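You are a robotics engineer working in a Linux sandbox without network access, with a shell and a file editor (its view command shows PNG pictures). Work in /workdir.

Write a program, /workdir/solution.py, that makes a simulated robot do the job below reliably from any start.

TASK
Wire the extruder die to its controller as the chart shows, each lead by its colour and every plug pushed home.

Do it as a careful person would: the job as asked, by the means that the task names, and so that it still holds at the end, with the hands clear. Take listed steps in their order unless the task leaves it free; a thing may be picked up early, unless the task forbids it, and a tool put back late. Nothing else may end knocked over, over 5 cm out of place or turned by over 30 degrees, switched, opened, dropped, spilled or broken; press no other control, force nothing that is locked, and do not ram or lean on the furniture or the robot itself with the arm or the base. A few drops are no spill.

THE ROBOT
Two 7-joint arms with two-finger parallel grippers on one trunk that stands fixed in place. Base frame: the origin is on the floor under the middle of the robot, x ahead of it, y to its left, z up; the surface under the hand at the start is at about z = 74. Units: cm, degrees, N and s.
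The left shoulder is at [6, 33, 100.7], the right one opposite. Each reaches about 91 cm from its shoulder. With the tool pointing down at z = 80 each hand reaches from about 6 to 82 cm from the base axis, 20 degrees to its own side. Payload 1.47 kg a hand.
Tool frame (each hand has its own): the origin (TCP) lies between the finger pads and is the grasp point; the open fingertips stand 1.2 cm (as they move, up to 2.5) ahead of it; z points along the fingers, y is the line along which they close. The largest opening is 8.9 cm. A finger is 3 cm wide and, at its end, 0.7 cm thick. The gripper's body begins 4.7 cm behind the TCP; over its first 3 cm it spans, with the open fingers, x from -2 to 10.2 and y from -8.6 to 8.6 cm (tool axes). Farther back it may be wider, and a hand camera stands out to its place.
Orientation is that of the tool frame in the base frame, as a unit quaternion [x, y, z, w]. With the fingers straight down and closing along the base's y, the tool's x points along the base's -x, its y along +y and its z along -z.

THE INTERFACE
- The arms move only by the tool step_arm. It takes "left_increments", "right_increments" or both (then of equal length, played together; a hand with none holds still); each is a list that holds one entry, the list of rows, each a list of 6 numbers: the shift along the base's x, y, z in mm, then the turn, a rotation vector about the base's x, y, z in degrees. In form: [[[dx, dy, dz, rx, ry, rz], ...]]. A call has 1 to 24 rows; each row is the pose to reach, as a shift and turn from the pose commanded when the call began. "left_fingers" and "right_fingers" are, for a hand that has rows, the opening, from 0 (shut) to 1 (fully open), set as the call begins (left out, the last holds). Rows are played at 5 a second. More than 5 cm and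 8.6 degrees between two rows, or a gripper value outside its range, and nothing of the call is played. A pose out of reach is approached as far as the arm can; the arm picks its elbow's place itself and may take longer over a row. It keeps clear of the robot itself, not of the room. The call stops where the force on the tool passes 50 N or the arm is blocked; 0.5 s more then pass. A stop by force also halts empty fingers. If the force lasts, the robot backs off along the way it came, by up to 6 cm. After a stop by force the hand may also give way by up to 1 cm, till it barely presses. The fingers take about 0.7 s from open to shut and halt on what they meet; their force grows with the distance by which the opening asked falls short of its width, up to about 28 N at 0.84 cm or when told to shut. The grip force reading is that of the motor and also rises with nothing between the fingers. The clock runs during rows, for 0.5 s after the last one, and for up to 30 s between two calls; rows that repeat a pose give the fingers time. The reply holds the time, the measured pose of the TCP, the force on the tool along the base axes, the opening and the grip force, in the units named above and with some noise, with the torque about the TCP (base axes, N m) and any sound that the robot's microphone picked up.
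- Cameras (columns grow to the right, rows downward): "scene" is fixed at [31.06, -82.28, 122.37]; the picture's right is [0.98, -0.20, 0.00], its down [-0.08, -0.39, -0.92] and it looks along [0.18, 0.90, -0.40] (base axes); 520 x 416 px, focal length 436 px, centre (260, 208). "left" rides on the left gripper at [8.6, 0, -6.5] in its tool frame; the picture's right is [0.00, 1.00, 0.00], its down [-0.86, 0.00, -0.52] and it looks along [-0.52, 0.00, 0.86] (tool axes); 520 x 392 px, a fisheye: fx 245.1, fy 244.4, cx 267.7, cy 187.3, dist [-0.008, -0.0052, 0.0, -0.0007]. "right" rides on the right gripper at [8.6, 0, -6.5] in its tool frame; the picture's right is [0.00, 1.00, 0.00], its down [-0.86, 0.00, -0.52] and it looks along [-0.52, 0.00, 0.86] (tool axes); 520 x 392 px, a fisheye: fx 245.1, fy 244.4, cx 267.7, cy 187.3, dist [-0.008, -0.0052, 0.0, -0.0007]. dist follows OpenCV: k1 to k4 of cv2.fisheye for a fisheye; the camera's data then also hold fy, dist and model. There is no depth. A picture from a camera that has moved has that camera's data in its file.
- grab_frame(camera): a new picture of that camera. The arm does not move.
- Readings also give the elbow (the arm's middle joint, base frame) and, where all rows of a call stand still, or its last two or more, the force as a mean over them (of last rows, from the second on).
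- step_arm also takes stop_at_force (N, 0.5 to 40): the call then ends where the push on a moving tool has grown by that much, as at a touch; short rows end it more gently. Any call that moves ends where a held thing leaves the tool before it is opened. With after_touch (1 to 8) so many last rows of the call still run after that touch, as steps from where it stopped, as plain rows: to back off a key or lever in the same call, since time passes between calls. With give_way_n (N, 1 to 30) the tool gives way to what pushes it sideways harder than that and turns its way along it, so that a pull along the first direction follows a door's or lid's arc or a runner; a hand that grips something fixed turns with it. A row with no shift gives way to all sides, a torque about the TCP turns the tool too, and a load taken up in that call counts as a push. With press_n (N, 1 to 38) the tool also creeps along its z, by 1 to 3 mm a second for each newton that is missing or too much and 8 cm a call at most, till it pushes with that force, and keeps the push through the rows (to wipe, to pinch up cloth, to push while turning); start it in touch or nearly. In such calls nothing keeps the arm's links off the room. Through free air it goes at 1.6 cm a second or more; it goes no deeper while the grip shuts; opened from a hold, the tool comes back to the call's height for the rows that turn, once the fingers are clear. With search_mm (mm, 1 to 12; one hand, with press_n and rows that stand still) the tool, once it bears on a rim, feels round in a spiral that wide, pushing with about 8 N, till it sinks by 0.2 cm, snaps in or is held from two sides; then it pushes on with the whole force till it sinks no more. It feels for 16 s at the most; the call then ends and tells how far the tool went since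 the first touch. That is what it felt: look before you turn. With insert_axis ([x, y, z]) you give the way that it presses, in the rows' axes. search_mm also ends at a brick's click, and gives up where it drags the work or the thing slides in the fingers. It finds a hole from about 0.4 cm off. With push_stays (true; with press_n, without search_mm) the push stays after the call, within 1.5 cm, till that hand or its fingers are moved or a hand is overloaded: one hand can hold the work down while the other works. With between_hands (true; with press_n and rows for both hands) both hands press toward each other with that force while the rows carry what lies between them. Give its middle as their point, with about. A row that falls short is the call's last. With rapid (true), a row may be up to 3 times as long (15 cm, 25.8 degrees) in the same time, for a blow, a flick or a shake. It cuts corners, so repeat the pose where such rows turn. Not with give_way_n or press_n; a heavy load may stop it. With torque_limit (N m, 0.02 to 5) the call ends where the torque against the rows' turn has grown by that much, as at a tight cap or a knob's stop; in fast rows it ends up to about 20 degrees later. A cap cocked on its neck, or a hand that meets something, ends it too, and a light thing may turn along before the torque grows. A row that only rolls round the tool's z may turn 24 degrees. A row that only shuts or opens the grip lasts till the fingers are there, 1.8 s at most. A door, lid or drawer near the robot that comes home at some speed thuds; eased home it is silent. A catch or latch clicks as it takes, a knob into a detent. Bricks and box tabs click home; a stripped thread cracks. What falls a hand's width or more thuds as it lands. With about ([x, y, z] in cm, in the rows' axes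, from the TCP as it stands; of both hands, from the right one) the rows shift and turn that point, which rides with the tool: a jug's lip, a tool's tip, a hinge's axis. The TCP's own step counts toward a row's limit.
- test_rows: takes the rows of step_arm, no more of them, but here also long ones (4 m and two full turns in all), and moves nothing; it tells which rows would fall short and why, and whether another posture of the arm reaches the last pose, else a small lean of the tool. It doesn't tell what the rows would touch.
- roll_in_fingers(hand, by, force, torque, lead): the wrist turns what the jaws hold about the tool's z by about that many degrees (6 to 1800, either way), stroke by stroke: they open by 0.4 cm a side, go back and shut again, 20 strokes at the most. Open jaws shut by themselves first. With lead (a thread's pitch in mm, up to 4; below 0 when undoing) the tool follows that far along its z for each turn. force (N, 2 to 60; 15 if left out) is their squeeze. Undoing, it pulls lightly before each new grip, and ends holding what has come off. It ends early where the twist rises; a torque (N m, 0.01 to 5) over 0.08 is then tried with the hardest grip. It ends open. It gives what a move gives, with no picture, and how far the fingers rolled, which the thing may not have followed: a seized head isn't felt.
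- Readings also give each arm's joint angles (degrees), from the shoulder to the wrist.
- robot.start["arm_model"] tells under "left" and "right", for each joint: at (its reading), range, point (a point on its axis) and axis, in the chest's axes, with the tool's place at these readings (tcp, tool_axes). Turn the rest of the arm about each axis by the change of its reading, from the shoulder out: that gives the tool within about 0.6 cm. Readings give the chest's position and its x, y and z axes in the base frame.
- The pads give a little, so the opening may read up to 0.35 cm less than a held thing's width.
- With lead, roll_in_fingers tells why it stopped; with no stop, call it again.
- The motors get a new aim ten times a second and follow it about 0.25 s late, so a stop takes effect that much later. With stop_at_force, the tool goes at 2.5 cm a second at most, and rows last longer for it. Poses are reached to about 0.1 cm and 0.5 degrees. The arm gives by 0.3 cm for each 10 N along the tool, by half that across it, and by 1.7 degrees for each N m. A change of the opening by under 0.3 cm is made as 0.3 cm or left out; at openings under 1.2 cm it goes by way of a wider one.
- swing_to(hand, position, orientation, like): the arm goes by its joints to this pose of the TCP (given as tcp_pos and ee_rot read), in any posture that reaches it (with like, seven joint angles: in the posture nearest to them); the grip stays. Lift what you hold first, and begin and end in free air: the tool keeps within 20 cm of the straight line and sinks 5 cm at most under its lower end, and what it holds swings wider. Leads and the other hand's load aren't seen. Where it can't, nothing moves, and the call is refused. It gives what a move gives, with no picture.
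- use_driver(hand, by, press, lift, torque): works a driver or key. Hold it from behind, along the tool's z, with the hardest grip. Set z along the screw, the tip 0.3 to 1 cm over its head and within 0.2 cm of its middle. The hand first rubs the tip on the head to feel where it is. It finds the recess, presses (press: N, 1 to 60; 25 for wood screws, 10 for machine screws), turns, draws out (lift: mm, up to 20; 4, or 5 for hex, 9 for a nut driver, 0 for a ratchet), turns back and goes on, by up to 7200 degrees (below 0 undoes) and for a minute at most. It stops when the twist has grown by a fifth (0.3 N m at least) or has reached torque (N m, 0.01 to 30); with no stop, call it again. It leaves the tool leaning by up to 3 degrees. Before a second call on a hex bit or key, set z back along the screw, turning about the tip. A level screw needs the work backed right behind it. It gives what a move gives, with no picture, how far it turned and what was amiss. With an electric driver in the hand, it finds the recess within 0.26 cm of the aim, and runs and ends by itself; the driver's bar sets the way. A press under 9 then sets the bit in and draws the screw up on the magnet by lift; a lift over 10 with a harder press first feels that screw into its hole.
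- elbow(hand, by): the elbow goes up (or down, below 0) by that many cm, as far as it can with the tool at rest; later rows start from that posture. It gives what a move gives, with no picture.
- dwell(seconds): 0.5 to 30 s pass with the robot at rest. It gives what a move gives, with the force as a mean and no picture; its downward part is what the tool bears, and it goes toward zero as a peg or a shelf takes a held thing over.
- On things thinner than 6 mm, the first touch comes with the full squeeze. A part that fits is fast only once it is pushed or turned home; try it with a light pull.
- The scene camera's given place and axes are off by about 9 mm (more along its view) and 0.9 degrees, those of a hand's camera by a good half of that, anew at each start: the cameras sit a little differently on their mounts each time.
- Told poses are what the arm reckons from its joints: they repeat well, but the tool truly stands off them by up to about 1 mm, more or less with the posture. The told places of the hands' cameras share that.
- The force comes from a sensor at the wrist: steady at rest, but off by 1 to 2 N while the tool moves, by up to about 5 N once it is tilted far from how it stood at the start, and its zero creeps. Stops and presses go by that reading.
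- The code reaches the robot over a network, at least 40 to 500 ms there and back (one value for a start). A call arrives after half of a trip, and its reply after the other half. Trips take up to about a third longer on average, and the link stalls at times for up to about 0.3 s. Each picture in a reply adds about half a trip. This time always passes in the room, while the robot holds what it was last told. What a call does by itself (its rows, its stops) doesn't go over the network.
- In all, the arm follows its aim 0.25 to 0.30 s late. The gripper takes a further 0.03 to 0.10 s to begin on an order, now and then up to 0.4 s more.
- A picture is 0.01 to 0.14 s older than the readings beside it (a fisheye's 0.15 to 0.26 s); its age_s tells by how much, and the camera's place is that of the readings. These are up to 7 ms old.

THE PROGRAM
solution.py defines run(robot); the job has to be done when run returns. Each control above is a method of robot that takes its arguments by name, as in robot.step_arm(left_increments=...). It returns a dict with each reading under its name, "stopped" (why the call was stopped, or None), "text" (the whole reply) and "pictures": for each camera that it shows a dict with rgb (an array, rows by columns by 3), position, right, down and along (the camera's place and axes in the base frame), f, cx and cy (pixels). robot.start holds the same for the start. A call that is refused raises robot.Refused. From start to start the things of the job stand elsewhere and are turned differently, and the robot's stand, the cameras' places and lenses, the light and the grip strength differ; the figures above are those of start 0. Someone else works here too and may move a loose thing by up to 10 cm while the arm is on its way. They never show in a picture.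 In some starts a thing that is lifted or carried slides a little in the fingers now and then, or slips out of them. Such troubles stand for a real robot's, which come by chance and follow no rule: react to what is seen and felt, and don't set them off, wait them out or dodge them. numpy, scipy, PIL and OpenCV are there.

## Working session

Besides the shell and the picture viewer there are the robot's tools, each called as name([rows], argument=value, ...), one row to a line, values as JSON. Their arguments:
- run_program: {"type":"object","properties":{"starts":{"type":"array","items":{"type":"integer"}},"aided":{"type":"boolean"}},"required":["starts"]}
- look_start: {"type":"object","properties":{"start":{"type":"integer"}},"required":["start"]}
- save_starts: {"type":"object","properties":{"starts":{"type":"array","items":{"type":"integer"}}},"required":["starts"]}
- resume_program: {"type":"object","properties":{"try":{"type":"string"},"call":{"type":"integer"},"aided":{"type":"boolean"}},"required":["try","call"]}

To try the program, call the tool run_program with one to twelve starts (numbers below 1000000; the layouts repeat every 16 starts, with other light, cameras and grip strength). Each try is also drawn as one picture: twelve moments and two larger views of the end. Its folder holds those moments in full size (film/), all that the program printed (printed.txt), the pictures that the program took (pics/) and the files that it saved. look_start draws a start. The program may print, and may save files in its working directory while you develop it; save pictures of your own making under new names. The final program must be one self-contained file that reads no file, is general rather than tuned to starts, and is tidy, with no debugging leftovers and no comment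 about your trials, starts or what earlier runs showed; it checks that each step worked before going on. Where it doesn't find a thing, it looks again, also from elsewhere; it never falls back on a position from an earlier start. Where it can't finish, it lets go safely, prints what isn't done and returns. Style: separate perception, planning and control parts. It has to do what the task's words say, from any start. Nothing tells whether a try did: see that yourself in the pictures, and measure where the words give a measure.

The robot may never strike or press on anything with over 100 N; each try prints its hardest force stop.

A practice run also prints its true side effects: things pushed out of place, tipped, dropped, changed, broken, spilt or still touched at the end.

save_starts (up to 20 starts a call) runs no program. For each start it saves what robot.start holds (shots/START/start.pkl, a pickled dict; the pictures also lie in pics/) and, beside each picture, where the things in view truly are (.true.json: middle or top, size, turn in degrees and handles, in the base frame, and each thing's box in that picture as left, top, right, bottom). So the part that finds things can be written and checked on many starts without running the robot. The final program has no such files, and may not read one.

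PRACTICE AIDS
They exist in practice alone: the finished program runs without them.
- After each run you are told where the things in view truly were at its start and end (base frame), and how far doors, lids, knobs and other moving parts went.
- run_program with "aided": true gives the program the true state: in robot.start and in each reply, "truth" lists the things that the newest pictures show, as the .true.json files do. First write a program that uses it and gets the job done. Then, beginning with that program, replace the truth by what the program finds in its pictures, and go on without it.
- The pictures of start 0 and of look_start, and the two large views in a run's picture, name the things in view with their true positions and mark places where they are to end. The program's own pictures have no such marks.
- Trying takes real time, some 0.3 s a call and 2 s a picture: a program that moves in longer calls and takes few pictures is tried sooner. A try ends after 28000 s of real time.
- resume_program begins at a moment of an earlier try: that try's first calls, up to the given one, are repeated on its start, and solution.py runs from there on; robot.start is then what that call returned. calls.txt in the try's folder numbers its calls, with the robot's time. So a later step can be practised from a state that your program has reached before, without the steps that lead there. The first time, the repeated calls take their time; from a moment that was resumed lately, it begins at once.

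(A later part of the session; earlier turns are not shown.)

View /workdir/runs/032_start165/film.png

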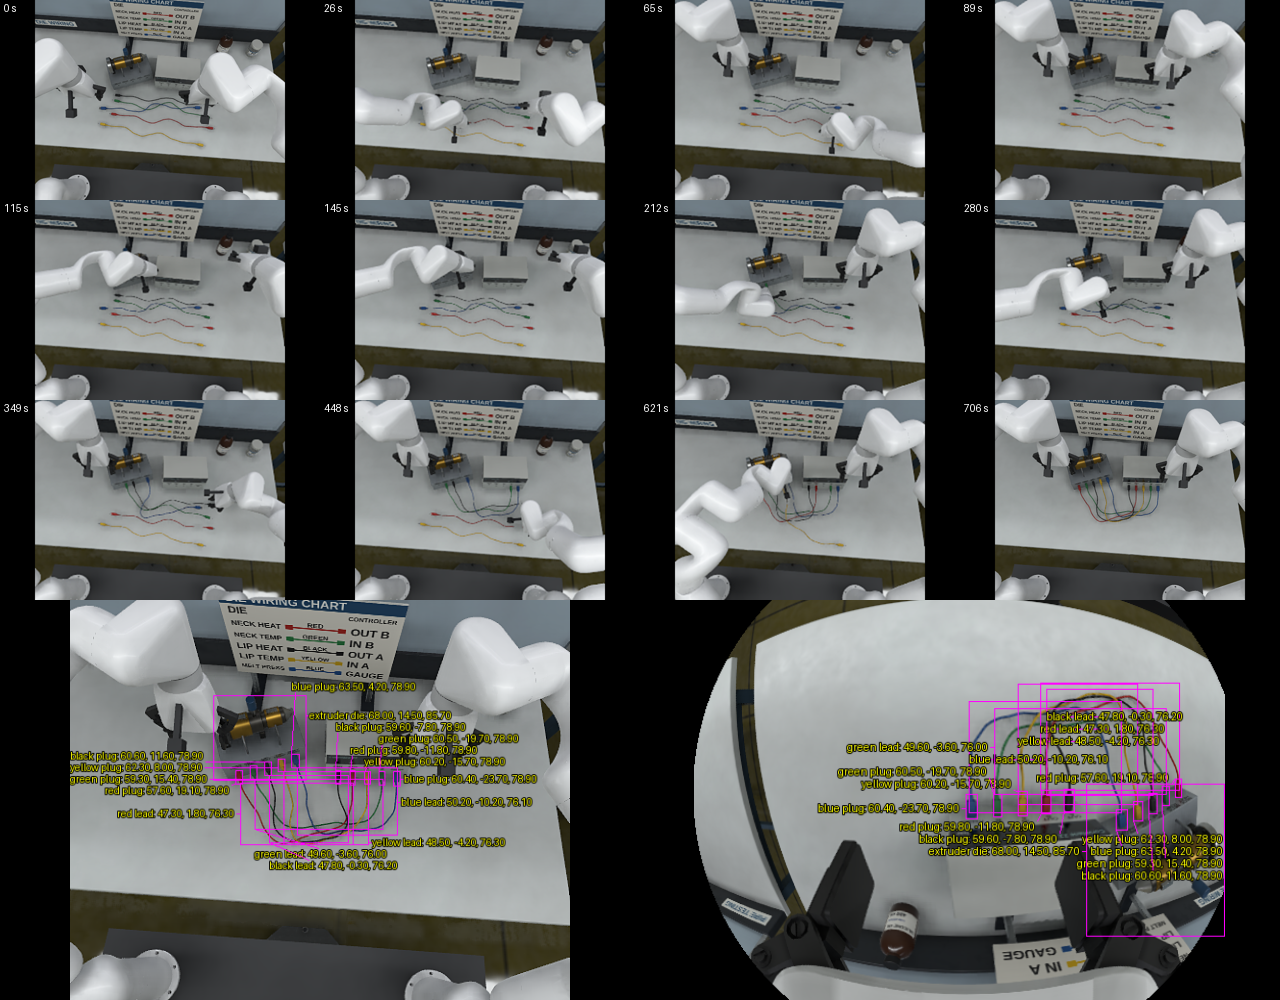

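```bash
cd /workdir && wc -l src/*.py && cat dev/mk.sh && cat dev/wrap.py && cat src/a_head.py src/b_panel.py
```

```text
  262 src/a_head.py
  192 src/b_panel.py
  227 src/c_plug.py
  120 src/d_chart.py
  320 src/e_plan.py
  151 src/f_arm.py
  659 src/g_job.py
 1931 total
#!/bin/sh
cd /workdir; cat src/*.py dev/wrap.py > solution.py; python3 -m py_compile solution.py && echo built dev


# ======================= DEV WRAPPER (not in the final file) =======================
import pickle as _pk, traceback as _tb, time as _time
_LOG=open('log.txt','w',buffering=1)
_print=print
def log(*a): _print(*a,file=_LOG)
def print(*a):
    log('>>>',*a)
    if not str(a[0]).startswith('Trying'): _print(*[str(x)[:60] for x in a])
np.set_printoptions(precision=2,suppress=True,linewidth=200)
class _Proxy:
    def __init__(s,r): s.r=r; s.start=r.start; s.Refused=r.Refused; s.n=0; s.npic=0; s.truth=[]; s.clock=0
    def __getattr__(s,name):
        f=getattr(s.r,name)
        def g(**k):
            R=f(**k); s.n+=1; s.clock=R.get('clock',s.clock)
            if R.get('truth'): s.truth=R['truth']
            if name=='grab_frame':
                s.npic+=1; c=k['camera']; p=dict(R['pictures'][c]); nm=f'v{s.n:03d}{c[0]}'
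                cv2.imwrite(nm+'.png',p.pop('rgb')[...,::-1]); _pk.dump((p,R.get('truth')),open(nm+'.pk','wb')); s.lastpic=nm
                log(f'{s.n:3d} PIC {nm}')
            elif name=='step_arm':
                for h in ('left','right'):
                    if h+'_increments' in k:
                        Q=Rotation.from_quat(R[h+'_ee_rot']).as_matrix()
                        extra=[l.split('): ')[-1][:70] for l in R['text'].split('\n') if not l.startswith(('left','right','chest','clock','stops so far'))]
                        o={a:b for a,b in k.items() if a in('stop_at_force','press_n','search_mm',h+'_fingers')}
                        log(f"{s.n:3d} t{R['clock']:.0f} {h[0]} n{len(k[h+'_increments'][0])}",' '.join(f'{a.split("_")[0 if "fing" not in a else 1][:4]}={b:.2g}' for a,b in o.items()),np.array(R[h+'_tcp_pos']),'y%.0f l%.1f'%(wrap(yaw_of(Q[:,1])-90),np.degrees(np.arcsin(-Q[2,0]))),'F'+','.join('%.0f'%j for j in R[h+'_contact_force']),'g',R[h+'_finger_gap'],'J'+','.join('%.0f'%j for j in R[h+'_joint angles']),*[e[:40] for e in extra])
            else: log(f'{s.n:3d}',name,k.get('hand'),R.get('stopped'),R.get(str(k.get('hand'))+'_joint angles'))
            return R
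        return g
def _spy(cls,name,show):
    f=getattr(cls,name)
    def g(self,*a,**k):
        r=f(self,*a,**k)
        try: show(self,r,*a)
        except Exception: log(_tb.format_exc())
        return r
    setattr(cls,name,g)
def _P(p): return f'{p.colour} {p.middle} y{p.yaw:.0f} p{p.pitch:.0f}'
def _G(g): return g and f'{g.kind} gap{g.gap:.1f} w{g.width:.2f} c{g.cost:.2f} y{wrap(tool_yaw(g.tool)):.0f} roll{np.degrees(np.arcsin(g.tool.axes[2,1])):.0f} {g.tool.at}'
def _T(p):
    ts=[t for t in _R.truth if t['name']==p.colour+' plug']
    if not ts: return ''
    t=min(ts,key=lambda t:distance(t['centre'],p.middle)); y=t['yaw']+90
    m=np.array(t['centre'])+heading(y)*(1-p.kind.pin)/2
    return f'err {(p.middle-m)@attitude(p.yaw)} dy{wrap(p.yaw-y):.0f}'
_spy(Wiring,'next_choice',lambda s,r:r and log('=== NEXT',(r.station.name,_P(r.plug),_G(r.grip),_T(r.plug)),'MAKEWAY'*r.makes_way))
_spy(Wiring,'look_closely',lambda s,r,*a:log('--- CLOSE',_P(r[0]),_G(r[1]),_T(r[0])))
_spy(Wiring,'loose_plugs',lambda s,r:log('    loose',' | '.join(f'{p.colour[:3]} {p.middle[0]:.0f},{p.middle[1]:.0f},{p.yaw:.0f}' for p,_ in sorted(r,key=lambda e:e[0].colour))))
_spy(Wiring,'feel_bench',lambda s,r,st:log('--- BENCH',st.arm.bench_z))
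_spy(Wiring,'measure_panel',lambda s,r,st:log('--- PANEL',st.panel,st.arm.mount,np.array(st.hole_areas)))
_spy(Wiring,'read_wiring',lambda s,r:(log('--- CHART',[(t.name,t.sockets) for t in s.stations]),_pk.dump([(t.panel.middle,t.panel.yaw,t.arm.mount,t.arm.bench_z,t.labels,t.hole_areas,t.sockets,t.name,(t.near_strip,t.far_strip)) for t in s.stations],open('cal.pk','wb'))))
_ms=match_sockets
def match_sockets(*a):
    r=_ms(*a); log('    reading %.2f %.2f'%(r.merit,r.lead)); return r
_ph=Wiring.push_home
def _push(self,st,colour):
    r=_ph(self,st,colour); p=st.arm.pose.carrying(st.arm.held); h=st.home_of(colour).pose
    log('--- PUSH',st.name,colour,bool(r),'off',h.to_local(p.at),'turn',h.turn_to(p)@h.axes); return r
Wiring.push_home=_push
def _spyf(name,show):
    f=globals()[name]
    def g(*a,**k):
        r=f(*a,**k); show(r,*a); return r
    globals()[name]=g
_spyf('track_panel',lambda r,v,p,s:log('    track %.2f'%r[1],r[0].middle-p.middle,'%.1f'%(r[0].yaw-p.yaw)))
_spyf('standing_out',lambda r,s,h:log('--- OUT',h.colour,r and round(r,2)))
_spy(Arm,'pinch',lambda s,r,w:log('--- PINCH',s.gap,w))
_spyf('choose_laying',lambda r,ps,h,*a:log('--- LAY',[p is r for p in ps].index(True),'to',r.to_world(h.at),'yaw %.0f'%wrap(tool_yaw(r))))
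_spy(Station,'is_in_place',lambda s,r:r or log('>>>','Trying NOTINPLACE',s.name))
_spy(Wiring,'begin_anew',lambda s,r:log('>>>','ANEW'))
MOST_ATTEMPTS=30
_run=run
def run(robot):
    global _R
    _R=_Proxy(robot); t=_time.time()
    try: _run(_R)
    except Exception: log(_tb.format_exc()); _print(_tb.format_exc()[-400:])
    log('END real %.0f s, clock %.0f, calls %d, pics %d'%(_time.time()-t,_R.clock,_R.n,_R.npic))
"""Wire the extruder die to its controller as the chart shows.

Units are cm and degrees in the robot's base frame. The file has four parts:
geometry, perception (pictures in, places out), planning (places in, poses out)
and control (the only part that talks to the robot).
"""
import contextlib
import functools
import itertools
from dataclasses import dataclass, field, replace

import cv2
import numpy as np
from scipy import ndimage
from scipy.optimize import least_squares, minimize
from scipy.spatial import cKDTree
from scipy.spatial.transform import Rotation

# ----------------------------------------------------------------------------
# Sizes of the equipment
# ----------------------------------------------------------------------------
BENCH_Z = 74.0              # rough; each hand feels for the true height
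SOCKET_HEIGHT = 4.9         # above the bench
SOCKET_PITCH = 4.0
SOCKETS = 5
BOX_WIDTH, BOX_DEPTH, BOX_HEIGHT = 23.0, 13.0, 14.4
TOP_HEIGHT, TOP_SETBACK = 24.0, 2.2     # the die's barrel and sensor
LEAD_LENGTH = 52.0

BODY_LENGTH, BODY_HEIGHT, BODY_ROUNDING = 2.8, 1.2, 0.22
RELIEF_LENGTH, RELIEF_RADII = 1.05, (0.39, 0.27)
CABLE_RADIUS = 0.22
CATCH_DEPTH = 0.37          # a plug meets its socket's catch this far short of home


@dataclass(frozen=True)
class PlugType:
    width: float            # of the body
    pin: float              # length of the metal part
    hole: float             # area of its socket's mouth
    flat: bool              # it fits only with its broad side up


BARREL = PlugType(1.3, 0.95, 0.33, False)
JACK = PlugType(1.3, 1.4, 0.16, False)
BLADE = PlugType(1.6, 0.9, 0.73, True)
PLUG_TYPES = {"red": BARREL, "black": BARREL, "green": JACK, "yellow": JACK, "blue": BLADE}
COLOURS = tuple(PLUG_TYPES)

# ----------------------------------------------------------------------------
# Geometry
# ----------------------------------------------------------------------------
UP = np.array([0.0, 0.0, 1.0])


def distance(first, second):
    return np.linalg.norm(np.subtract(first, second), axis=-1)


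def heading(yaw):
    return np.array([np.cos(np.radians(yaw)), np.sin(np.radians(yaw)), 0.0])


def yaw_of(direction):
    return np.degrees(np.arctan2(direction[1], direction[0]))


def wrap(angle):
    return (angle + 180.0) % 360.0 - 180.0


def attitude(yaw, pitch=0.0, roll=0.0):
    """Axes with x along the heading and raised by pitch, then rolled about x."""
    return Rotation.from_euler("ZYX", [yaw, -pitch, roll], degrees=True).as_matrix()


def tool_axes(yaw, lean=0.0, roll=0.0):
    """Fingers down and the camera at the back; lean swings the fingertips ahead."""
    return attitude(yaw, 0.0, roll) @ attitude(0.0, lean) @ np.diag([-1.0, 1.0, -1.0])


@dataclass(frozen=True)
class Pose:
    at: np.ndarray
    axes: np.ndarray

    def to_world(self, points):
        return np.asarray(points) @ self.axes.T + self.at

    def to_local(self, points):
        return (np.asarray(points) - self.at) @ self.axes

    def carrying(self, local):
        """A pose given in this one's frame, in the base frame."""
        return Pose(self.to_world(local.at), self.axes @ local.axes)

    def inverse(self):
        return Pose(-self.at @ self.axes, self.axes.T)

    def shifted(self, by):
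        return Pose(self.at + by, self.axes)

    def turn_to(self, other):
        return Rotation.from_matrix(other.axes @ self.axes.T).as_rotvec(degrees=True)

    def toward(self, other, share):
        turn = Rotation.from_rotvec(self.turn_to(other) * share, degrees=True).as_matrix()
        return Pose(self.at + (other.at - self.at) * share, turn @ self.axes)


def poses_along(waypoints, stride, turn=8.0):
    """Poses from the first waypoint (left out) through the others, in steps of limited size."""
    poses = []
    for start, end in zip(waypoints, waypoints[1:]):
        count = 1 + int(max(distance(start.at, end.at) / stride, np.linalg.norm(start.turn_to(end)) / turn))
        poses += [start.toward(end, k / count) for k in range(1, count + 1)]
    return poses


def grid(us, vs):
    return np.meshgrid(np.asarray(us, float), np.asarray(vs, float))


def steps(low, high, step):
    return np.arange(low, high + step / 2, step)


@dataclass(frozen=True)
class View:
    """A hand camera's picture, with the camera's pose (axes: right, down, along)."""
    rgb: np.ndarray
    pose: Pose
    focal: np.ndarray
    centre: np.ndarray
    dist: np.ndarray

    @staticmethod
    def of(picture):
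        axes = np.array([picture["right"], picture["down"], picture["along"]], float).T
        return View(np.asarray(picture["rgb"], np.float32),
                    Pose(np.array(picture["position"], float), axes),
                    np.array([picture["f"], picture["fy"]], float),
                    np.array([picture["cx"], picture["cy"]], float),
                    np.array(picture["dist"], float))

    def remounted(self, mount):
        """The view with the camera shifted and turned by mount, in its own axes."""
        turn = Rotation.from_rotvec(mount[3:], degrees=True).as_matrix()
        return replace(self, pose=Pose(self.pose.to_world(mount[:3]), self.pose.axes @ turn))

    def _stretch(self, angle):
        return 1 + sum(k * angle ** (2 * i + 2) for i, k in enumerate(self.dist))

    def project(self, points):
        local = self.pose.to_local(points)
        off_axis = np.hypot(local[..., 0], local[..., 1]) + 1e-9
        angle = np.minimum(np.arctan2(off_axis, local[..., 2]), 1.5)
        scale = angle * self._stretch(angle) / off_axis
        return local[..., :2] * scale[..., None] * self.focal + self.centre

    def rays(self, pixels):
        flat = (np.asarray(pixels, float) - self.centre) / self.focal
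        radius = np.hypot(flat[..., 0], flat[..., 1]) + 1e-9
        angle = radius
        for _ in range(4):
            angle = radius / self._stretch(angle)
        local = np.concatenate([flat * (np.sin(angle) / radius)[..., None],
                                np.cos(angle)[..., None]], axis=-1)
        return local @ self.pose.axes.T

    def on_level(self, pixels, z):
        """Where the pixels' rays meet the level plane at height z."""
        rays = self.rays(pixels)
        reach = (z - self.pose.at[2]) / np.minimum(rays[..., 2:], -1e-3)
        return self.pose.at + rays * reach

    def sample(self, image, points, outside=0.0):
        """The values of an image of this view at a 2-D array of world points."""
        pixels = self.project(points).astype(np.float32)
        return cv2.remap(image, pixels[..., 0], pixels[..., 1], cv2.INTER_LINEAR,
                         borderValue=(outside,) * 4)

    def grey(self):
        return self.rgb.mean(axis=2)


def blur(image, sigma):
    return cv2.GaussianBlur(np.asarray(image, np.float32), (0, 0), sigma)


def disc(radius):
    return cv2.getStructuringElement(cv2.MORPH_ELLIPSE, (2 * radius + 1,) * 2)


def ramp(values, zero, one):
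    return np.clip((values - zero) / (one - zero), 0.0, 1.0)


def inside_by(outline, pixels):
    """How far the pixels lie inside the convex hull of the outline's points."""
    hull = outline[cv2.convexHull(outline.astype(np.float32), returnPoints=False)[:, 0]]
    normals = (np.roll(hull, -1, axis=0) - hull)[:, ::-1] * [-1, 1]
    normals /= np.linalg.norm(normals, axis=1, keepdims=True) + 1e-9
    return (pixels @ normals.T - (hull * normals).sum(axis=1)).min(axis=-1)


@dataclass(frozen=True)
class Block:
    """A box with its sides along the axes of a pose."""
    pose: Pose
    low: tuple
    high: tuple

    def corners(self, margin=0.0):
        spans = zip(np.subtract(self.low, margin), np.add(self.high, margin))
        return self.pose.to_world(np.array(list(itertools.product(*spans))))

    def surface(self, spacing):
        ticks = [np.linspace(a, b, 2 + int((b - a) / spacing)) for a, b in zip(self.low, self.high)]
        points = np.stack(np.meshgrid(*ticks), axis=-1).reshape(-1, 3)
        return self.pose.to_world(points[((points == self.low) | (points == self.high)).any(axis=1)])

    def distance(self, points):
        """From the surface, below 0 inside."""
        local = self.pose.to_local(points)
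        beyond = np.maximum(self.low - local, local - self.high)
        return np.linalg.norm(np.maximum(beyond, 0), axis=-1) + np.minimum(beyond.max(axis=-1), 0)


def fingertip_reach(gap):
    """How far the fingertips, which swing on links, stand ahead of the TCP."""
    return np.sqrt(5.5 ** 2 - (gap / 2 - 0.89) ** 2) - 3.0


def fingertips(tool, gap):
    tip = fingertip_reach(gap)
    return [Block(tool, (-1.5, side, tip - 1.4), (1.5, side + 0.72, tip)) for side in (gap / 2, -gap / 2 - 0.72)]


def gripper_blocks(tool, gap):
    """The shape of the fingers, of the knuckles that they swing on and of the gripper's front."""
    tip, half, knuckle = fingertip_reach(gap), gap / 2, 5.45 + 0.36 * gap
    blocks = fingertips(tool, gap)
    for depth, outer, back, front in ((1.5, half + 1.3, tip - 3.2, tip - 1.4), (1.6, half + 1.8, tip - 4.5, tip - 3.2),
                                      (1.6, knuckle - 1.4, -4.2, tip - 4.5), (1.8, knuckle, -7.5, -4.2)):
        blocks += [Block(tool, (-depth, low, back), (depth, high, front))
                   for low, high in ((half, outer), (-outer, -half))]
    return blocks + [Block(tool, (-2.4, -5.2, -8.0), (2.4, 5.2, -4.7))]


def hand_blocks(tool, gap):
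    """The shape of a whole hand: the gripper, its body, its connector, the camera and the wrist."""
    return gripper_blocks(tool, gap) + [Block(tool, (-3.7, -5.2, -16.0), (3.7, 5.2, -8.0)),
                                        Block(tool, (-5.5, -2.0, -13.0), (0.0, 2.0, -8.0)),
                                        Block(tool, (0.0, -2.0, -13.0), (11.0, 2.0, -5.5)),
                                        Block(tool, (-5.1, -5.1, -28.0), (5.1, 5.1, -16.0))]


def lowest_point(tool, gap):
    return min(tip.corners()[:, 2].min() for tip in fingertips(tool, gap))


# ----------------------------------------------------------------------------
# Perception: the socket panels
# ----------------------------------------------------------------------------
SOCKET_OFFSETS = (np.arange(SOCKETS) - (SOCKETS - 1) / 2) * SOCKET_PITCH
STRIP_CELL = 0.2


@dataclass(frozen=True)
class Panel:
    """A box's upright front: its middle socket, and the heading into the box."""
    middle: np.ndarray
    yaw: float

    @property
    def inward(self):
        return heading(self.yaw)

    def at(self, right, up=0.0, out=0.0):
        """Points by their place on the panel, as seen from the front."""
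        right, up, out = (np.asarray(v, float)[..., None] for v in (right, up, out))
        return self.middle + right * heading(self.yaw - 90) + up * UP - out * self.inward

    @property
    def box_middle(self):
        return self.at(0.0, 0.0, -BOX_DEPTH / 2)

    def socket(self, index):
        return self.at(SOCKET_OFFSETS[index])

    def moved(self, right, out=0.0, turn=0.0):
        return Panel(self.at(right, 0.0, out), self.yaw + turn)

    def offset_to(self, other):
        """How far its sockets lie from those of another panel, at the most."""
        return distance(self.at(SOCKET_OFFSETS), other.at(SOCKET_OFFSETS)).max()

    def housing(self):
        """Blocks that hold either kind of box."""
        return [Block(Pose(self.middle, attitude(self.yaw)), (setback, -BOX_WIDTH / 2, -SOCKET_HEIGHT),
                      (BOX_DEPTH, BOX_WIDTH / 2, height - SOCKET_HEIGHT))
                for setback, height in ((0.0, BOX_HEIGHT), (TOP_SETBACK, TOP_HEIGHT))]


def dark_spots(view):
    """Pixels of small round spots that are darker than their surroundings."""
    log_grey = np.log(view.grey + 8.0)
    roundness = np.zeros_like(log_grey)
    for sigma in (1.2, 2.0):
        smooth = blur(log_grey, sigma)
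        xx, yy, xy = (cv2.Sobel(smooth, -1, *order) / 4 for order in ((2, 0), (0, 2), (1, 1)))
        weaker_bend = (xx + yy) / 2 - np.hypot((xx - yy) / 2, xy)
        roundness = np.maximum(roundness, weaker_bend * sigma ** 2)
    peaks = (roundness == cv2.dilate(roundness, disc(3))) & (roundness > 0.011) & (blur(view.grey, 4.0) > 25)
    return np.argwhere(peaks)[:, ::-1]


def panel_likeness(view, panel):
    """How clearly the view shows a row of holes with labels above and a blank face below."""
    right, up = grid(steps(-10, 10, 0.125), steps(-3.0, 2.6, 0.125))
    face = blur(view.sample(view.grey, panel.at(right, up)), 1.0)
    shade = blur(np.median(face[up[:, 0] < 0.7], axis=0)[None], 8.0)
    darkness = 1 - face / (shade + 1.0)
    aside = np.abs(right[..., None] - SOCKET_OFFSETS)
    blank = (up < -1.1) | ((up < 0.5) & (aside.min(axis=2) > 1.2))
    detail = darkness - blur(darkness, 5.0)
    holes = sorted(detail[(aside[..., k] < 0.35) & (np.abs(up) < 0.35)].max() for k in range(SOCKETS))
    labels = darkness[(aside.min(axis=2) < 0.8) & (up > 1.3)].mean()
    if labels < 0.04:
        return 0.0
    return (holes[0] + holes[1]) / 2 / (detail[blank].std() + 0.004)


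def find_panels(view, bench_z):
    """The panels in a view, as (likeness, panel), best first."""
    eye = view.pose.at
    spots = view.on_level(dark_spots(view), bench_z + SOCKET_HEIGHT)
    spots = spots[np.linalg.norm(spots - eye, axis=1) < 65]
    if len(spots) < SOCKETS:
        return []
    tree = cKDTree(spots)
    found = []
    span = SOCKET_OFFSETS[-1] - SOCKET_OFFSETS[0]
    for i, j in tree.query_pairs(span * 1.15):
        left, right = sorted((spots[i], spots[j]), key=lambda spot: -spot[1])
        across = right - left
        yaw = yaw_of(across) + 90
        scale = span / np.linalg.norm(across)
        if abs(scale - 1) * (eye[2] - left[2]) > 2.0 or abs(yaw) > 45:
            continue
        misses = tree.query(left + np.outer([0.25, 0.5, 0.75], across))[0]
        if np.sort(misses)[1] < 0.45:
            panel = Panel(eye + ((left + right) / 2 - eye) * scale, yaw)
            found.append((panel_likeness(view, panel), panel))
    return distinct_panels(found)


def distinct_panels(found):
    kept = []
    for likeness, panel in sorted(found, key=lambda entry: -entry[0]):
        if likeness > 4.0 and all(np.linalg.norm(panel.middle - other.middle) > 18 for _, other in kept):
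            kept.append((likeness, panel))
    return kept


def find_hole(view, panel, index, within):
    """The pixel and the area of a socket's mouth near its expected place, or None."""
    cell = 0.05
    right, up = grid(steps(-1.9, 1.9, cell), steps(-1.6, 1.6, cell))
    patch = blur(view.sample(view.grey, panel.at(right + SOCKET_OFFSETS[index], up)), 1.5)
    shade = blur(cv2.morphologyEx(patch, cv2.MORPH_CLOSE, np.ones((25, 25))), 6.0)
    darkness = 1 - patch / (shade + 1e-3)
    darkness -= np.median(darkness)
    blobs, count = ndimage.label(darkness > 0.13)
    best = None
    for blob in (blobs == k + 1 for k in range(count)):
        depth = darkness[blob].max()
        core = blob & (darkness > depth / 2)
        size = np.array([np.ptp(right[core]), np.ptp(up[core])])
        if depth < 0.18 or size.min() < 0.2 or size[0] > 1.7 or size[1] > 1.1:
            continue
        around = cv2.dilate(core.astype(np.uint8), disc(9)).astype(bool)
        ring = around & ~cv2.dilate(core.astype(np.uint8), disc(6)).astype(bool)
        if patch[ring].min() < 0.78 * patch[ring].max() or patch[ring].min() < 25:
            continue
        weight = np.clip(darkness - depth / 4, 0, None) * around
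        spot = np.array([(weight * right).sum(), (weight * up).sum()]) / weight.sum()
        if np.linalg.norm(spot) < within:
            within = np.linalg.norm(spot)
            best = view.project(panel.at(spot[0] + SOCKET_OFFSETS[index], spot[1])), core.sum() * cell ** 2
    return best


def fit_panel(views, panel, mount, refit_mount):
    """Fit a panel's place, and if asked the camera's mount, to the holes in the views.

    Returns the panel, the mount and the holes that agree, as (view, socket, area).
    """
    def unpack(x):
        return Panel(np.array([x[0], x[1], panel.middle[2]]), x[2]), x[3:] if refit_mount else mount

    def errors(x, holes):
        fitted, fitted_mount = unpack(x)
        seen = [view.remounted(fitted_mount).project(fitted.at(SOCKET_OFFSETS)) for view in views]
        pixels = [seen[v][k] - pixel for v, k, (pixel, _) in holes]
        return np.concatenate(pixels + [(x - first) * stiffness])

    first = np.array([*panel.middle[:2], panel.yaw, *(mount if refit_mount else ())])
    stiffness = np.array([0.05, 0.05, 0.05] + [0.3] * (len(first) - 3))
    x, holes = first, []
    for within in (1.2, 0.7, 0.3):
        fitted, fitted_mount = unpack(x)
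        holes = [(v, k, find_hole(view.remounted(fitted_mount), fitted, k, within))
                 for v, view in enumerate(views) for k in range(SOCKETS)]
        holes = [hole for hole in holes if hole[2] is not None]
        x = least_squares(errors, x, args=(holes,), loss="soft_l1", f_scale=0.5).x
    misses = np.linalg.norm(errors(x, holes)[:2 * len(holes)].reshape(-1, 2), axis=1)
    return (*unpack(x), [(v, k, area) for (v, k, (_, area)), miss in zip(holes, misses) if miss < 1.5])


def label_strip(view, panel, margin=0.0):
    """The band of a panel that its labels stand in, squared up and freed of shading."""
    right, up = grid(steps(-10.4 - margin, 10.4 + margin, STRIP_CELL), steps(1.2, 3.4, STRIP_CELL))
    face = np.log(blur(view.sample(view.grey, panel.at(right, up)), 1.3) + 8.0)
    return face - cv2.blur(face, (21, 1))


def match_panel(view, panel, strip):
    """Where near its place a panel with this label strip stands, and how well it matches there, up to 1."""
    def unlikeness(x):
        seen = label_strip(view, panel.moved(x[0], x[1], 5.0 * x[2]))
        return -cv2.matchTemplate(seen, strip, cv2.TM_CCOEFF_NORMED).item()

    fit = minimize(unlikeness, np.zeros(3), method="Nelder-Mead",
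                   options={"initial_simplex": np.eye(4, 3) * 0.25, "xatol": 0.01, "fatol": 0.01})
    return panel.moved(fit.x[0], fit.x[1], 5.0 * fit.x[2]), -fit.fun


def track_panel(view, panel, strip, reach=12.0):
    """The same for a panel that may have been moved by as much as reach."""
    def likenesses(guess):
        return cv2.matchTemplate(label_strip(view, guess, reach), strip, cv2.TM_CCOEFF_NORMED)

    nearby = match_panel(view, panel, strip)
    if nearby[1] > 0.9:
        return nearby
    guesses = (panel.moved(0.0, out, turn) for out in steps(-reach, reach, 0.3) for turn in steps(-30, 30, 2.5))
    guess = max(guesses, key=lambda guess: likenesses(guess).max())
    farther = match_panel(view, guess.moved(STRIP_CELL * likenesses(guess).argmax() - reach), strip)
    return max(nearby, farther, key=lambda match: match[1])
```

```bash
cd /workdir && cat src/c_plug.py src/d_chart.py
```

```text
# ----------------------------------------------------------------------------
# Perception: leads and plugs
# ----------------------------------------------------------------------------
TINTS = {"red": (0.70, 0.26, 0.25), "green": (0.23, 0.45, 0.28),
         "yellow": (0.89, 0.76, 0.29), "blue": (0.23, 0.35, 0.53)}


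@dataclass(frozen=True)
class Plug:
    """A plug by the middle of its body and the way its pin points."""
    colour: str
    middle: np.ndarray
    yaw: float
    pitch: float = 0.0

    @property
    def kind(self):
        return PLUG_TYPES[self.colour]

    @property
    def pose(self):
        return Pose(self.middle, attitude(self.yaw, self.pitch))

    def is_same(self, other):
        return other.colour == self.colour and distance(other.middle, self.middle) < 2.5

    def block(self):
        half = np.array([BODY_LENGTH, self.kind.width, BODY_HEIGHT]) / 2
        return Block(self.pose, tuple(-half - [RELIEF_LENGTH / 2, 0, 0]), tuple(half + [self.kind.pin / 2, 0, 0]))

    def body(self):
        half = np.array([BODY_LENGTH, self.kind.width, BODY_HEIGHT]) / 2
        signs = np.array(list(itertools.product((-1, 1), repeat=3)))
        return self.pose.to_world(np.concatenate(
            [signs * (half - BODY_ROUNDING * inset) for inset in 0.8 * (1 - np.eye(3))]))

    def relief(self):
        ring = np.array([heading(angle) for angle in range(0, 360, 45)])[:, [2, 0, 1]]
        ends = (-BODY_LENGTH / 2, -BODY_LENGTH / 2 - RELIEF_LENGTH)
        return self.pose.to_world(np.concatenate(
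            [ring * radius + [end, 0, 0] for end, radius in zip(ends, RELIEF_RADII)]))


def colour_shares(view):
    """Images that are 1 where the view shows each lead's colour, and one for pale grey."""
    rgb = blur(view.rgb, 0.7) + 4.0
    grey = rgb.mean(axis=2)
    ratios = rgb / grey[..., None]
    for cast in (0.35, 0.12):
        neutral = (np.abs(ratios - 1).max(axis=2) < cast) & (grey > 60) & (rgb.max(axis=2) < 250)
        if neutral.any():
            ratios = ratios / np.median(ratios[neutral], axis=0)
    chroma = ratios / ratios.mean(axis=2, keepdims=True) - 1
    saturation = np.linalg.norm(chroma, axis=2) + 1e-6
    surround = blur(cv2.morphologyEx(grey, cv2.MORPH_CLOSE, np.ones((45, 45))), 5.0)
    lightness = grey / surround
    shares = {}
    for colour, tint in TINTS.items():
        pure = np.array(tint) / np.mean(tint) - 1
        amount = chroma @ pure / (pure @ pure)
        likeness = amount * np.linalg.norm(pure) / saturation
        shares[colour] = ramp(amount, 0.15, 0.65) * ramp(likeness, 0.78, 0.9) * ramp(grey, 12, 20)
    shares["black"] = ramp(lightness, 0.6, 0.3) * ramp(saturation, 0.3, 0.17)
    pale = (saturation < 0.15) & (lightness > 0.55) & (grey > 0.33 * np.percentile(grey, 85))
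    return {colour: share.astype(np.float32) for colour, share in shares.items()}, pale.astype(np.uint8)


def colour_strands(view, width):
    """Images that are 1 where a line of each lead's colour, narrower than width, lies on a paler ground.

    A thin cable is told by the light that it takes from the ground, which holds however blurred it is.
    """
    rgb = blur(view.rgb, 0.9) + 4.0
    taken = 1 - rgb / blur(cv2.morphologyEx(rgb, cv2.MORPH_CLOSE, disc(width // 2)), 2.0)
    strength = ramp(taken.max(axis=2), 0.1, 0.25)
    spectra = 1 - np.array([TINTS.get(colour, (0.0, 0.0, 0.0)) for colour in COLOURS])
    nearest = (blur(taken, 1.0) @ (spectra / np.linalg.norm(spectra, axis=1, keepdims=True)).T).argmax(axis=2)
    return {colour: strength * (nearest == k) for k, colour in enumerate(COLOURS)}


class Sight:
    """A view sorted into lead colours and bare bench, but for what the given blocks cover.

    Its shares keep to the outlines of the plugs; its leads also hold the faintest cables.
    """

    def __init__(self, view, covers):
        self.view = view
        covered = np.zeros(view.rgb.shape[:2], np.uint8)
        for block in covers:
            points = block.surface(2.0)
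            points = points[view.pose.to_local(points)[:, 2] > 1.0]
            if len(points):
                cv2.fillConvexPoly(covered, cv2.convexHull(view.project(points).astype(np.int32)), 1)
        shares, pale = colour_shares(view)
        plug_size = int(np.clip(2.0 * view.focal[0] / (view.pose.at[2] - BENCH_Z), 8, 28))
        pale = cv2.morphologyEx(pale, cv2.MORPH_OPEN, disc(1))
        bench = cv2.morphologyEx(np.pad(pale, 30), cv2.MORPH_CLOSE, disc(plug_size))[30:-30, 30:-30]
        self.open = (cv2.dilate(covered, disc(3)) == 0).astype(np.float32)
        self.bench = self.open * bench
        self.bare = self.open * pale
        self.shares = {colour: share * self.open for colour, share in shares.items()}
        self.leads = {colour: np.maximum(strand * self.open, self.shares[colour])
                      for colour, strand in colour_strands(view, 2 * plug_size // 3).items()}

    def others(self, colour):
        return np.max([share for name, share in self.shares.items() if name != colour], axis=0)

    def lead_at(self, colour, points):
        return self.view.sample(self.leads[colour], points)


def plug_silhouette(view, plug, pixels, swell=0.0):
    depth = np.maximum(*(inside_by(view.project(part), pixels) for part in (plug.body(), plug.relief())))
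    return 0.5 + 0.5 * np.tanh((depth + swell) / 1.3)


def plug_window(sight, plug):
    """The pixels round a plug, its colour's share of them and how far each can be trusted."""
    view = sight.view
    outline = view.project(Block(plug.pose, (-1.3, -0.8, -0.3), (1.6, 0.8, 0.3)).corners(0.75))
    low = np.clip(outline.min(axis=0), 0, None).astype(int)
    high = np.minimum(outline.max(axis=0), np.array(view.rgb.shape[1::-1]) - 1).astype(int)
    pixels = np.stack(grid(range(low[0], high[0] + 1), range(low[1], high[1] + 1)), axis=-1).reshape(-1, 2)
    pixels = pixels[inside_by(outline, pixels) > 0]
    at = tuple(pixels.astype(int).T[::-1])
    crossed = blur(sight.others(plug.colour), 0.8)[at] * (0.5 if plug.colour == "black" else 1.0)
    return pixels, sight.shares[plug.colour][at], sight.open[at] * (1 - crossed)


def fit_plug(sights, plug, slack=(1.0, 1.0, 0.01, 20.0, 0.1)):
    """Fit a plug's outline to the sights; slack is the doubt in x, y, z, yaw and pitch.

    Returns the plug and how well it matches, from 0 to 1.
    """
    def unpack(x):
        change = x[:5] * slack
        return Plug(plug.colour, plug.middle + change[:3], wrap(plug.yaw + change[3]), plug.pitch + change[4])

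    def errors(x, windows):
        return np.concatenate([(plug_silhouette(sight.view, unpack(x), pixels, x[5]) - share) * trust
                               for sight, (pixels, share, trust) in zip(sights, windows)] + [x * 0.7])

    x = np.zeros(6)
    for _ in range(2):
        windows = [plug_window(sight, unpack(x)) for sight in sights]
        x = least_squares(lambda y: errors(y - 1, windows), x + 1, diff_step=1e-3, max_nfev=12, xtol=1e-3).x - 1
    matches = []
    for sight, (pixels, share, trust) in zip(sights, windows):
        model = plug_silhouette(sight.view, unpack(x), pixels, np.clip(x[5], -1, 1))
        whole = cv2.contourArea(cv2.convexHull(sight.view.project(unpack(x).body()).astype(np.float32)))
        union = (np.maximum(model, share) * trust).sum()
        matches.append((np.minimum(model, share) * trust).sum() / max(union, 0.8 * whole))
    return unpack(x), min(matches)


def cable_behind(sight, plug):
    """How surely a cable of the plug's colour leaves its back."""
    bend, back = grid(steps(-0.16, 0.16, 0.02), steps(0.0, 2.4, 0.2))
    path = np.stack([-BODY_LENGTH / 2 - 0.5 - back, bend * back ** 2, -0.1 * back], axis=-1)
    return sight.lead_at(plug.colour, plug.pose.to_world(path)).mean(axis=0).max()


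def thick_spots(sight, colour, level):
    """Places on a level where the colour is thicker than a cable and smaller than a hand."""
    cell = 0.15
    eye = sight.view.pose.at
    reach = min(1.2 * (eye[2] - level), 48.0)
    x, y = grid(eye[0] + steps(-reach, reach, cell), eye[1] + steps(-reach, reach, cell))
    points = np.stack([x, y, np.full_like(x, level)], axis=-1)
    share = sight.view.sample(sight.shares[colour] * sight.bench, points)
    thick = blur(share, 0.45 / cell)
    peaks = (thick == cv2.dilate(thick, np.ones((15, 15)))) & (thick > 0.52)
    bare, visible = (cv2.blur(sight.view.sample(image, points), (45, 45)) for image in (sight.bare, sight.open))
    peaks &= (bare > 0.55 * visible) & (np.hypot(x - eye[0], y - eye[1]) < reach)
    return points[peaks][np.argsort(-thick[peaks])][:8]


def plug_at(sight, colour, spot):
    """The plug that best explains a thick spot, and how well it matches."""
    along, across = grid(steps(-2.2, 2.2, 0.2), steps(-1.1, 1.1, 0.2))
    template = np.where((np.abs(along) < BODY_LENGTH / 2) & (np.abs(across) < 0.65), 1.0, -0.7)
    flat = np.stack([along, across, np.zeros_like(along)], axis=-1)
    guesses = [Plug(colour, spot + shift * heading(yaw), yaw) for yaw in range(0, 180, 15) for shift in (-0.6, 0, 0.6)]
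    share = sight.shares[colour]
    guess = max(guesses, key=lambda plug: (sight.view.sample(share, plug.pose.to_world(flat)) * template).sum())
    fits = [fit_plug([sight], replace(guess, yaw=guess.yaw + turn)) for turn in (0, 180)]
    return max(fits, key=lambda fit: fit[1] + 0.3 * cable_behind(sight, fit[0]))


def find_plugs(sight, bench_z):
    """The plugs that lie on the bench, as (plug, match), best first."""
    found = [plug_at(sight, colour, spot) for colour in COLOURS
             for spot in thick_spots(sight, colour, bench_z + BODY_HEIGHT / 2)]
    plugs = []
    for plug, match in sorted(found, key=lambda entry: -entry[1]):
        is_new = not any(plug.is_same(other) for other, _ in plugs)
        if match > 0.55 and is_new and cable_behind(sight, plug) > 0.3:
            plugs.append((plug, match))
    return plugs


def trace_cable(sight, plug, bench_z, length=30.0, stride=0.5):
    """Poses on the cable behind a plug, each with its x along the cable toward the plug."""
    at, yaw = plug.pose.to_world([-BODY_LENGTH / 2 - RELIEF_LENGTH, 0, 0]), plug.yaw
    at[2] = bench_z + CABLE_RADIUS + 0.1
    trace = []
    for _ in range(int(length / stride)):
        turns = steps(-24, 24, 3)
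        ahead = at - np.array([heading(yaw + turn) for turn in turns])[:, None] * steps(0.3, 1.5, 0.2)[:, None]
        support = blur(sight.lead_at(plug.colour, ahead).mean(axis=1)[None], 1.5)[0]
        if support.max() < 0.2:
            break
        yaw += turns[support.argmax()]
        at = at - stride * heading(yaw)
        trace.append(Pose(at, attitude(yaw)))
    return trace



def standing_out(sight, home):
    """How far a plug stands out of its place in a socket, or None if it isn't seen there."""
    guesses = [replace(home, middle=home.pose.to_world([-out, 0.0, 0.0])) for out in (0.0, 0.8)]
    plug, match = max((fit_plug([sight], guess, (0.5, 0.5, 0.01, 3.0, 0.1)) for guess in guesses), key=lambda fit: fit[1])
    return -home.pose.to_local(plug.middle)[0] if match > 0.45 else None


# ----------------------------------------------------------------------------
# Perception: the chart and the sockets' labels
# ----------------------------------------------------------------------------
def ink_of(grey):
    paper = ndimage.median_filter(np.percentile(blur(grey, 1.0), 88, axis=0), 15)
    return np.clip(1 - grey / (paper + 1.0), 0, 1).astype(np.float32)


def lettering(ink):
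    """One line of print, cropped and brought to one height, or None if it is blank."""
    smooth = blur(ink, 1.0)
    full = np.percentile(smooth, 97)
    in_rows = smooth.mean(axis=1)
    runs, _ = ndimage.label(in_rows >= 0.45 * in_rows.max() + 0.55 * in_rows.min())
    rows = runs == np.bincount(runs)[1:].argmax() + 1
    columns = np.flatnonzero((smooth[rows] > 0.55 * full).sum(axis=0) > 1)
    if full < 0.15 or rows.sum() < 10 or len(columns) < 6:
        return None
    ink = ink[rows, columns[0]:columns[-1] + 1]
    return cv2.resize(ink / full, (round(24 * ink.shape[1] / ink.shape[0]), 24))


def read_labels(view, panel):
    """For each socket, the one or two words printed over it, as pictures."""
    labels = []
    for offset in SOCKET_OFFSETS:
        right, up = grid(offset + steps(-1.96, 1.96, 0.04), steps(3.36, 0.6, -0.04))
        ink = ink_of(view.sample(view.grey, panel.at(right, up)))
        words = [lettering(ink[(up[:, 0] > low) & (up[:, 0] < low + 1.15)]) for low in (2.22, 1.1)]
        labels.append([word for word in words if word is not None])
    return labels


def lead_icons(share, pale):
    """The two ends of each drawn lead: two blocks side by side on paper, joined by a line."""
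    thick = blur(share, 2.5)
    alone = cv2.blur(pale.astype(np.float32), (41, 41)) > 0.5
    ends = np.argwhere((thick == cv2.dilate(thick, disc(6))) & (thick > 0.5) & alone)[:, ::-1]
    line = cv2.dilate(1 - pale, np.ones((5, 1)))
    icons = []
    for left, right in itertools.permutations(ends[:120].astype(float), 2):
        length, rise = right - left
        if 35 < length < 160 and abs(rise) < 0.2 * length:
            along = np.linspace(left, right, 30)
            if line[tuple(along.round().astype(int).T[::-1])].mean() > 0.9 and \
                    pale[tuple((along + [0, 0.1 * length]).clip(0, len(pale) - 1).astype(int).T[::-1])].mean() > 0.8:
                icons.append(np.array([left, right]))
    return icons


def read_chart(view):
    """For each colour, the pictures of its die and its controller label; None if not legible."""
    right, down = grid(steps(-42, 42, 0.14), steps(-24, 60, 0.14))
    wall = view.pose.at + np.stack([np.full_like(right, 40.0), -right, -down], axis=-1)
    shares, pale = colour_shares(view)
    grey = view.sample(view.grey, wall)
    paper = blur(cv2.morphologyEx(grey, cv2.MORPH_CLOSE, np.ones((17, 17))), 3.0)
    pale = view.sample(pale, wall) & (grey > 0.8 * paper)
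    icons = {colour: lead_icons(view.sample(share, wall), pale) for colour, share in shares.items()}
    if not all(icons.values()):
        return None
    columns = [{colour: min(others, key=lambda icon: np.abs(icon - first)[:, 0].sum())
                for colour, others in icons.items()} for first in icons["red"]]
    rows = min(columns, key=lambda column: np.ptp(list(column.values()), axis=0)[:, 0].sum())
    order = sorted(rows, key=lambda colour: rows[colour][0, 1])
    ideal = np.array([[(end, row) for end in (0, 1)] for row in range(len(order))], float).reshape(-1, 1, 2)
    seen = np.array([rows[colour] for colour in order]).reshape(-1, 1, 2)
    warp, _ = cv2.findHomography(ideal, seen)
    if warp is None or np.abs(cv2.perspectiveTransform(ideal, warp) - seen).max() > 4.0:
        return None
    chart = {}
    for row, colour in enumerate(order):
        strips = [np.stack(grid(steps(*span, 0.007), row + steps(-0.42, 0.42, 0.024)), axis=-1)
                  for span in ((-1.14, -0.11), (1.11, 2.03))]
        pixels = [cv2.perspectiveTransform(strip, warp).astype(np.float32) for strip in strips]
        chart[colour] = [lettering(ink_of(cv2.remap(grey, at, None, cv2.INTER_CUBIC))) for at in pixels]
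    return chart if all(line is not None for lines in chart.values() for line in lines) else None


def word_match(first, second):
    """How alike two pictures of a word look, up to 1."""
    def standard(ink):
        columns = np.flatnonzero(blur(ink, 1.0).max(axis=0) >= 0.6 * min(1.0, blur(ink, 1.0).max()))
        ink = ink[:, columns[0]:columns[-1] + 1]
        scaled = blur(cv2.resize(ink, (width, 24)), 1.5)
        return (scaled - scaled.mean()) / (scaled.std() + 1e-6), ink.shape[1]

    width = first.shape[1]
    (first, first_width), (second, second_width) = standard(first), standard(second)
    return (first * second).mean() - max(0.0, abs(np.log(first_width / second_width)) - 0.3)


def wording_match(words, line):
    """How well a label of one or two words agrees with a line of print."""
    if len(words) < 2:
        return word_match(words[0], line) if words else 0.0
    density = blur(line.mean(axis=0)[None], 2.5)[0]
    spaces = [x for x in range(10, len(density) - 10)
              if density[x] == density[x - 4:x + 5].min() and density[x] < 0.8 * density.mean()]
    return max(((word_match(words[0], line[:, :x]) + word_match(words[1], line[:, x:])) / 2 for x in spaces),
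               default=0.0)


@dataclass(frozen=True)
class Reading:
    sockets: dict           # colour: socket
    merit: float
    lead: float             # over the next best way to read it


def match_sockets(lines, labels, hole_areas):
    """Which socket of a box each colour's line of the chart names."""
    merit = np.array([[wording_match(words, lines[colour])
                       - max(0.0, abs(np.log(area / PLUG_TYPES[colour].hole)) - 0.35)
                       for words, area in zip(labels, hole_areas)] for colour in COLOURS])
    (best, order), (second, _) = sorted(((merit[range(SOCKETS), order].sum(), order)
                                         for order in itertools.permutations(range(SOCKETS))), reverse=True)[:2]
    return Reading(dict(zip(COLOURS, order)), best, best - second)
```

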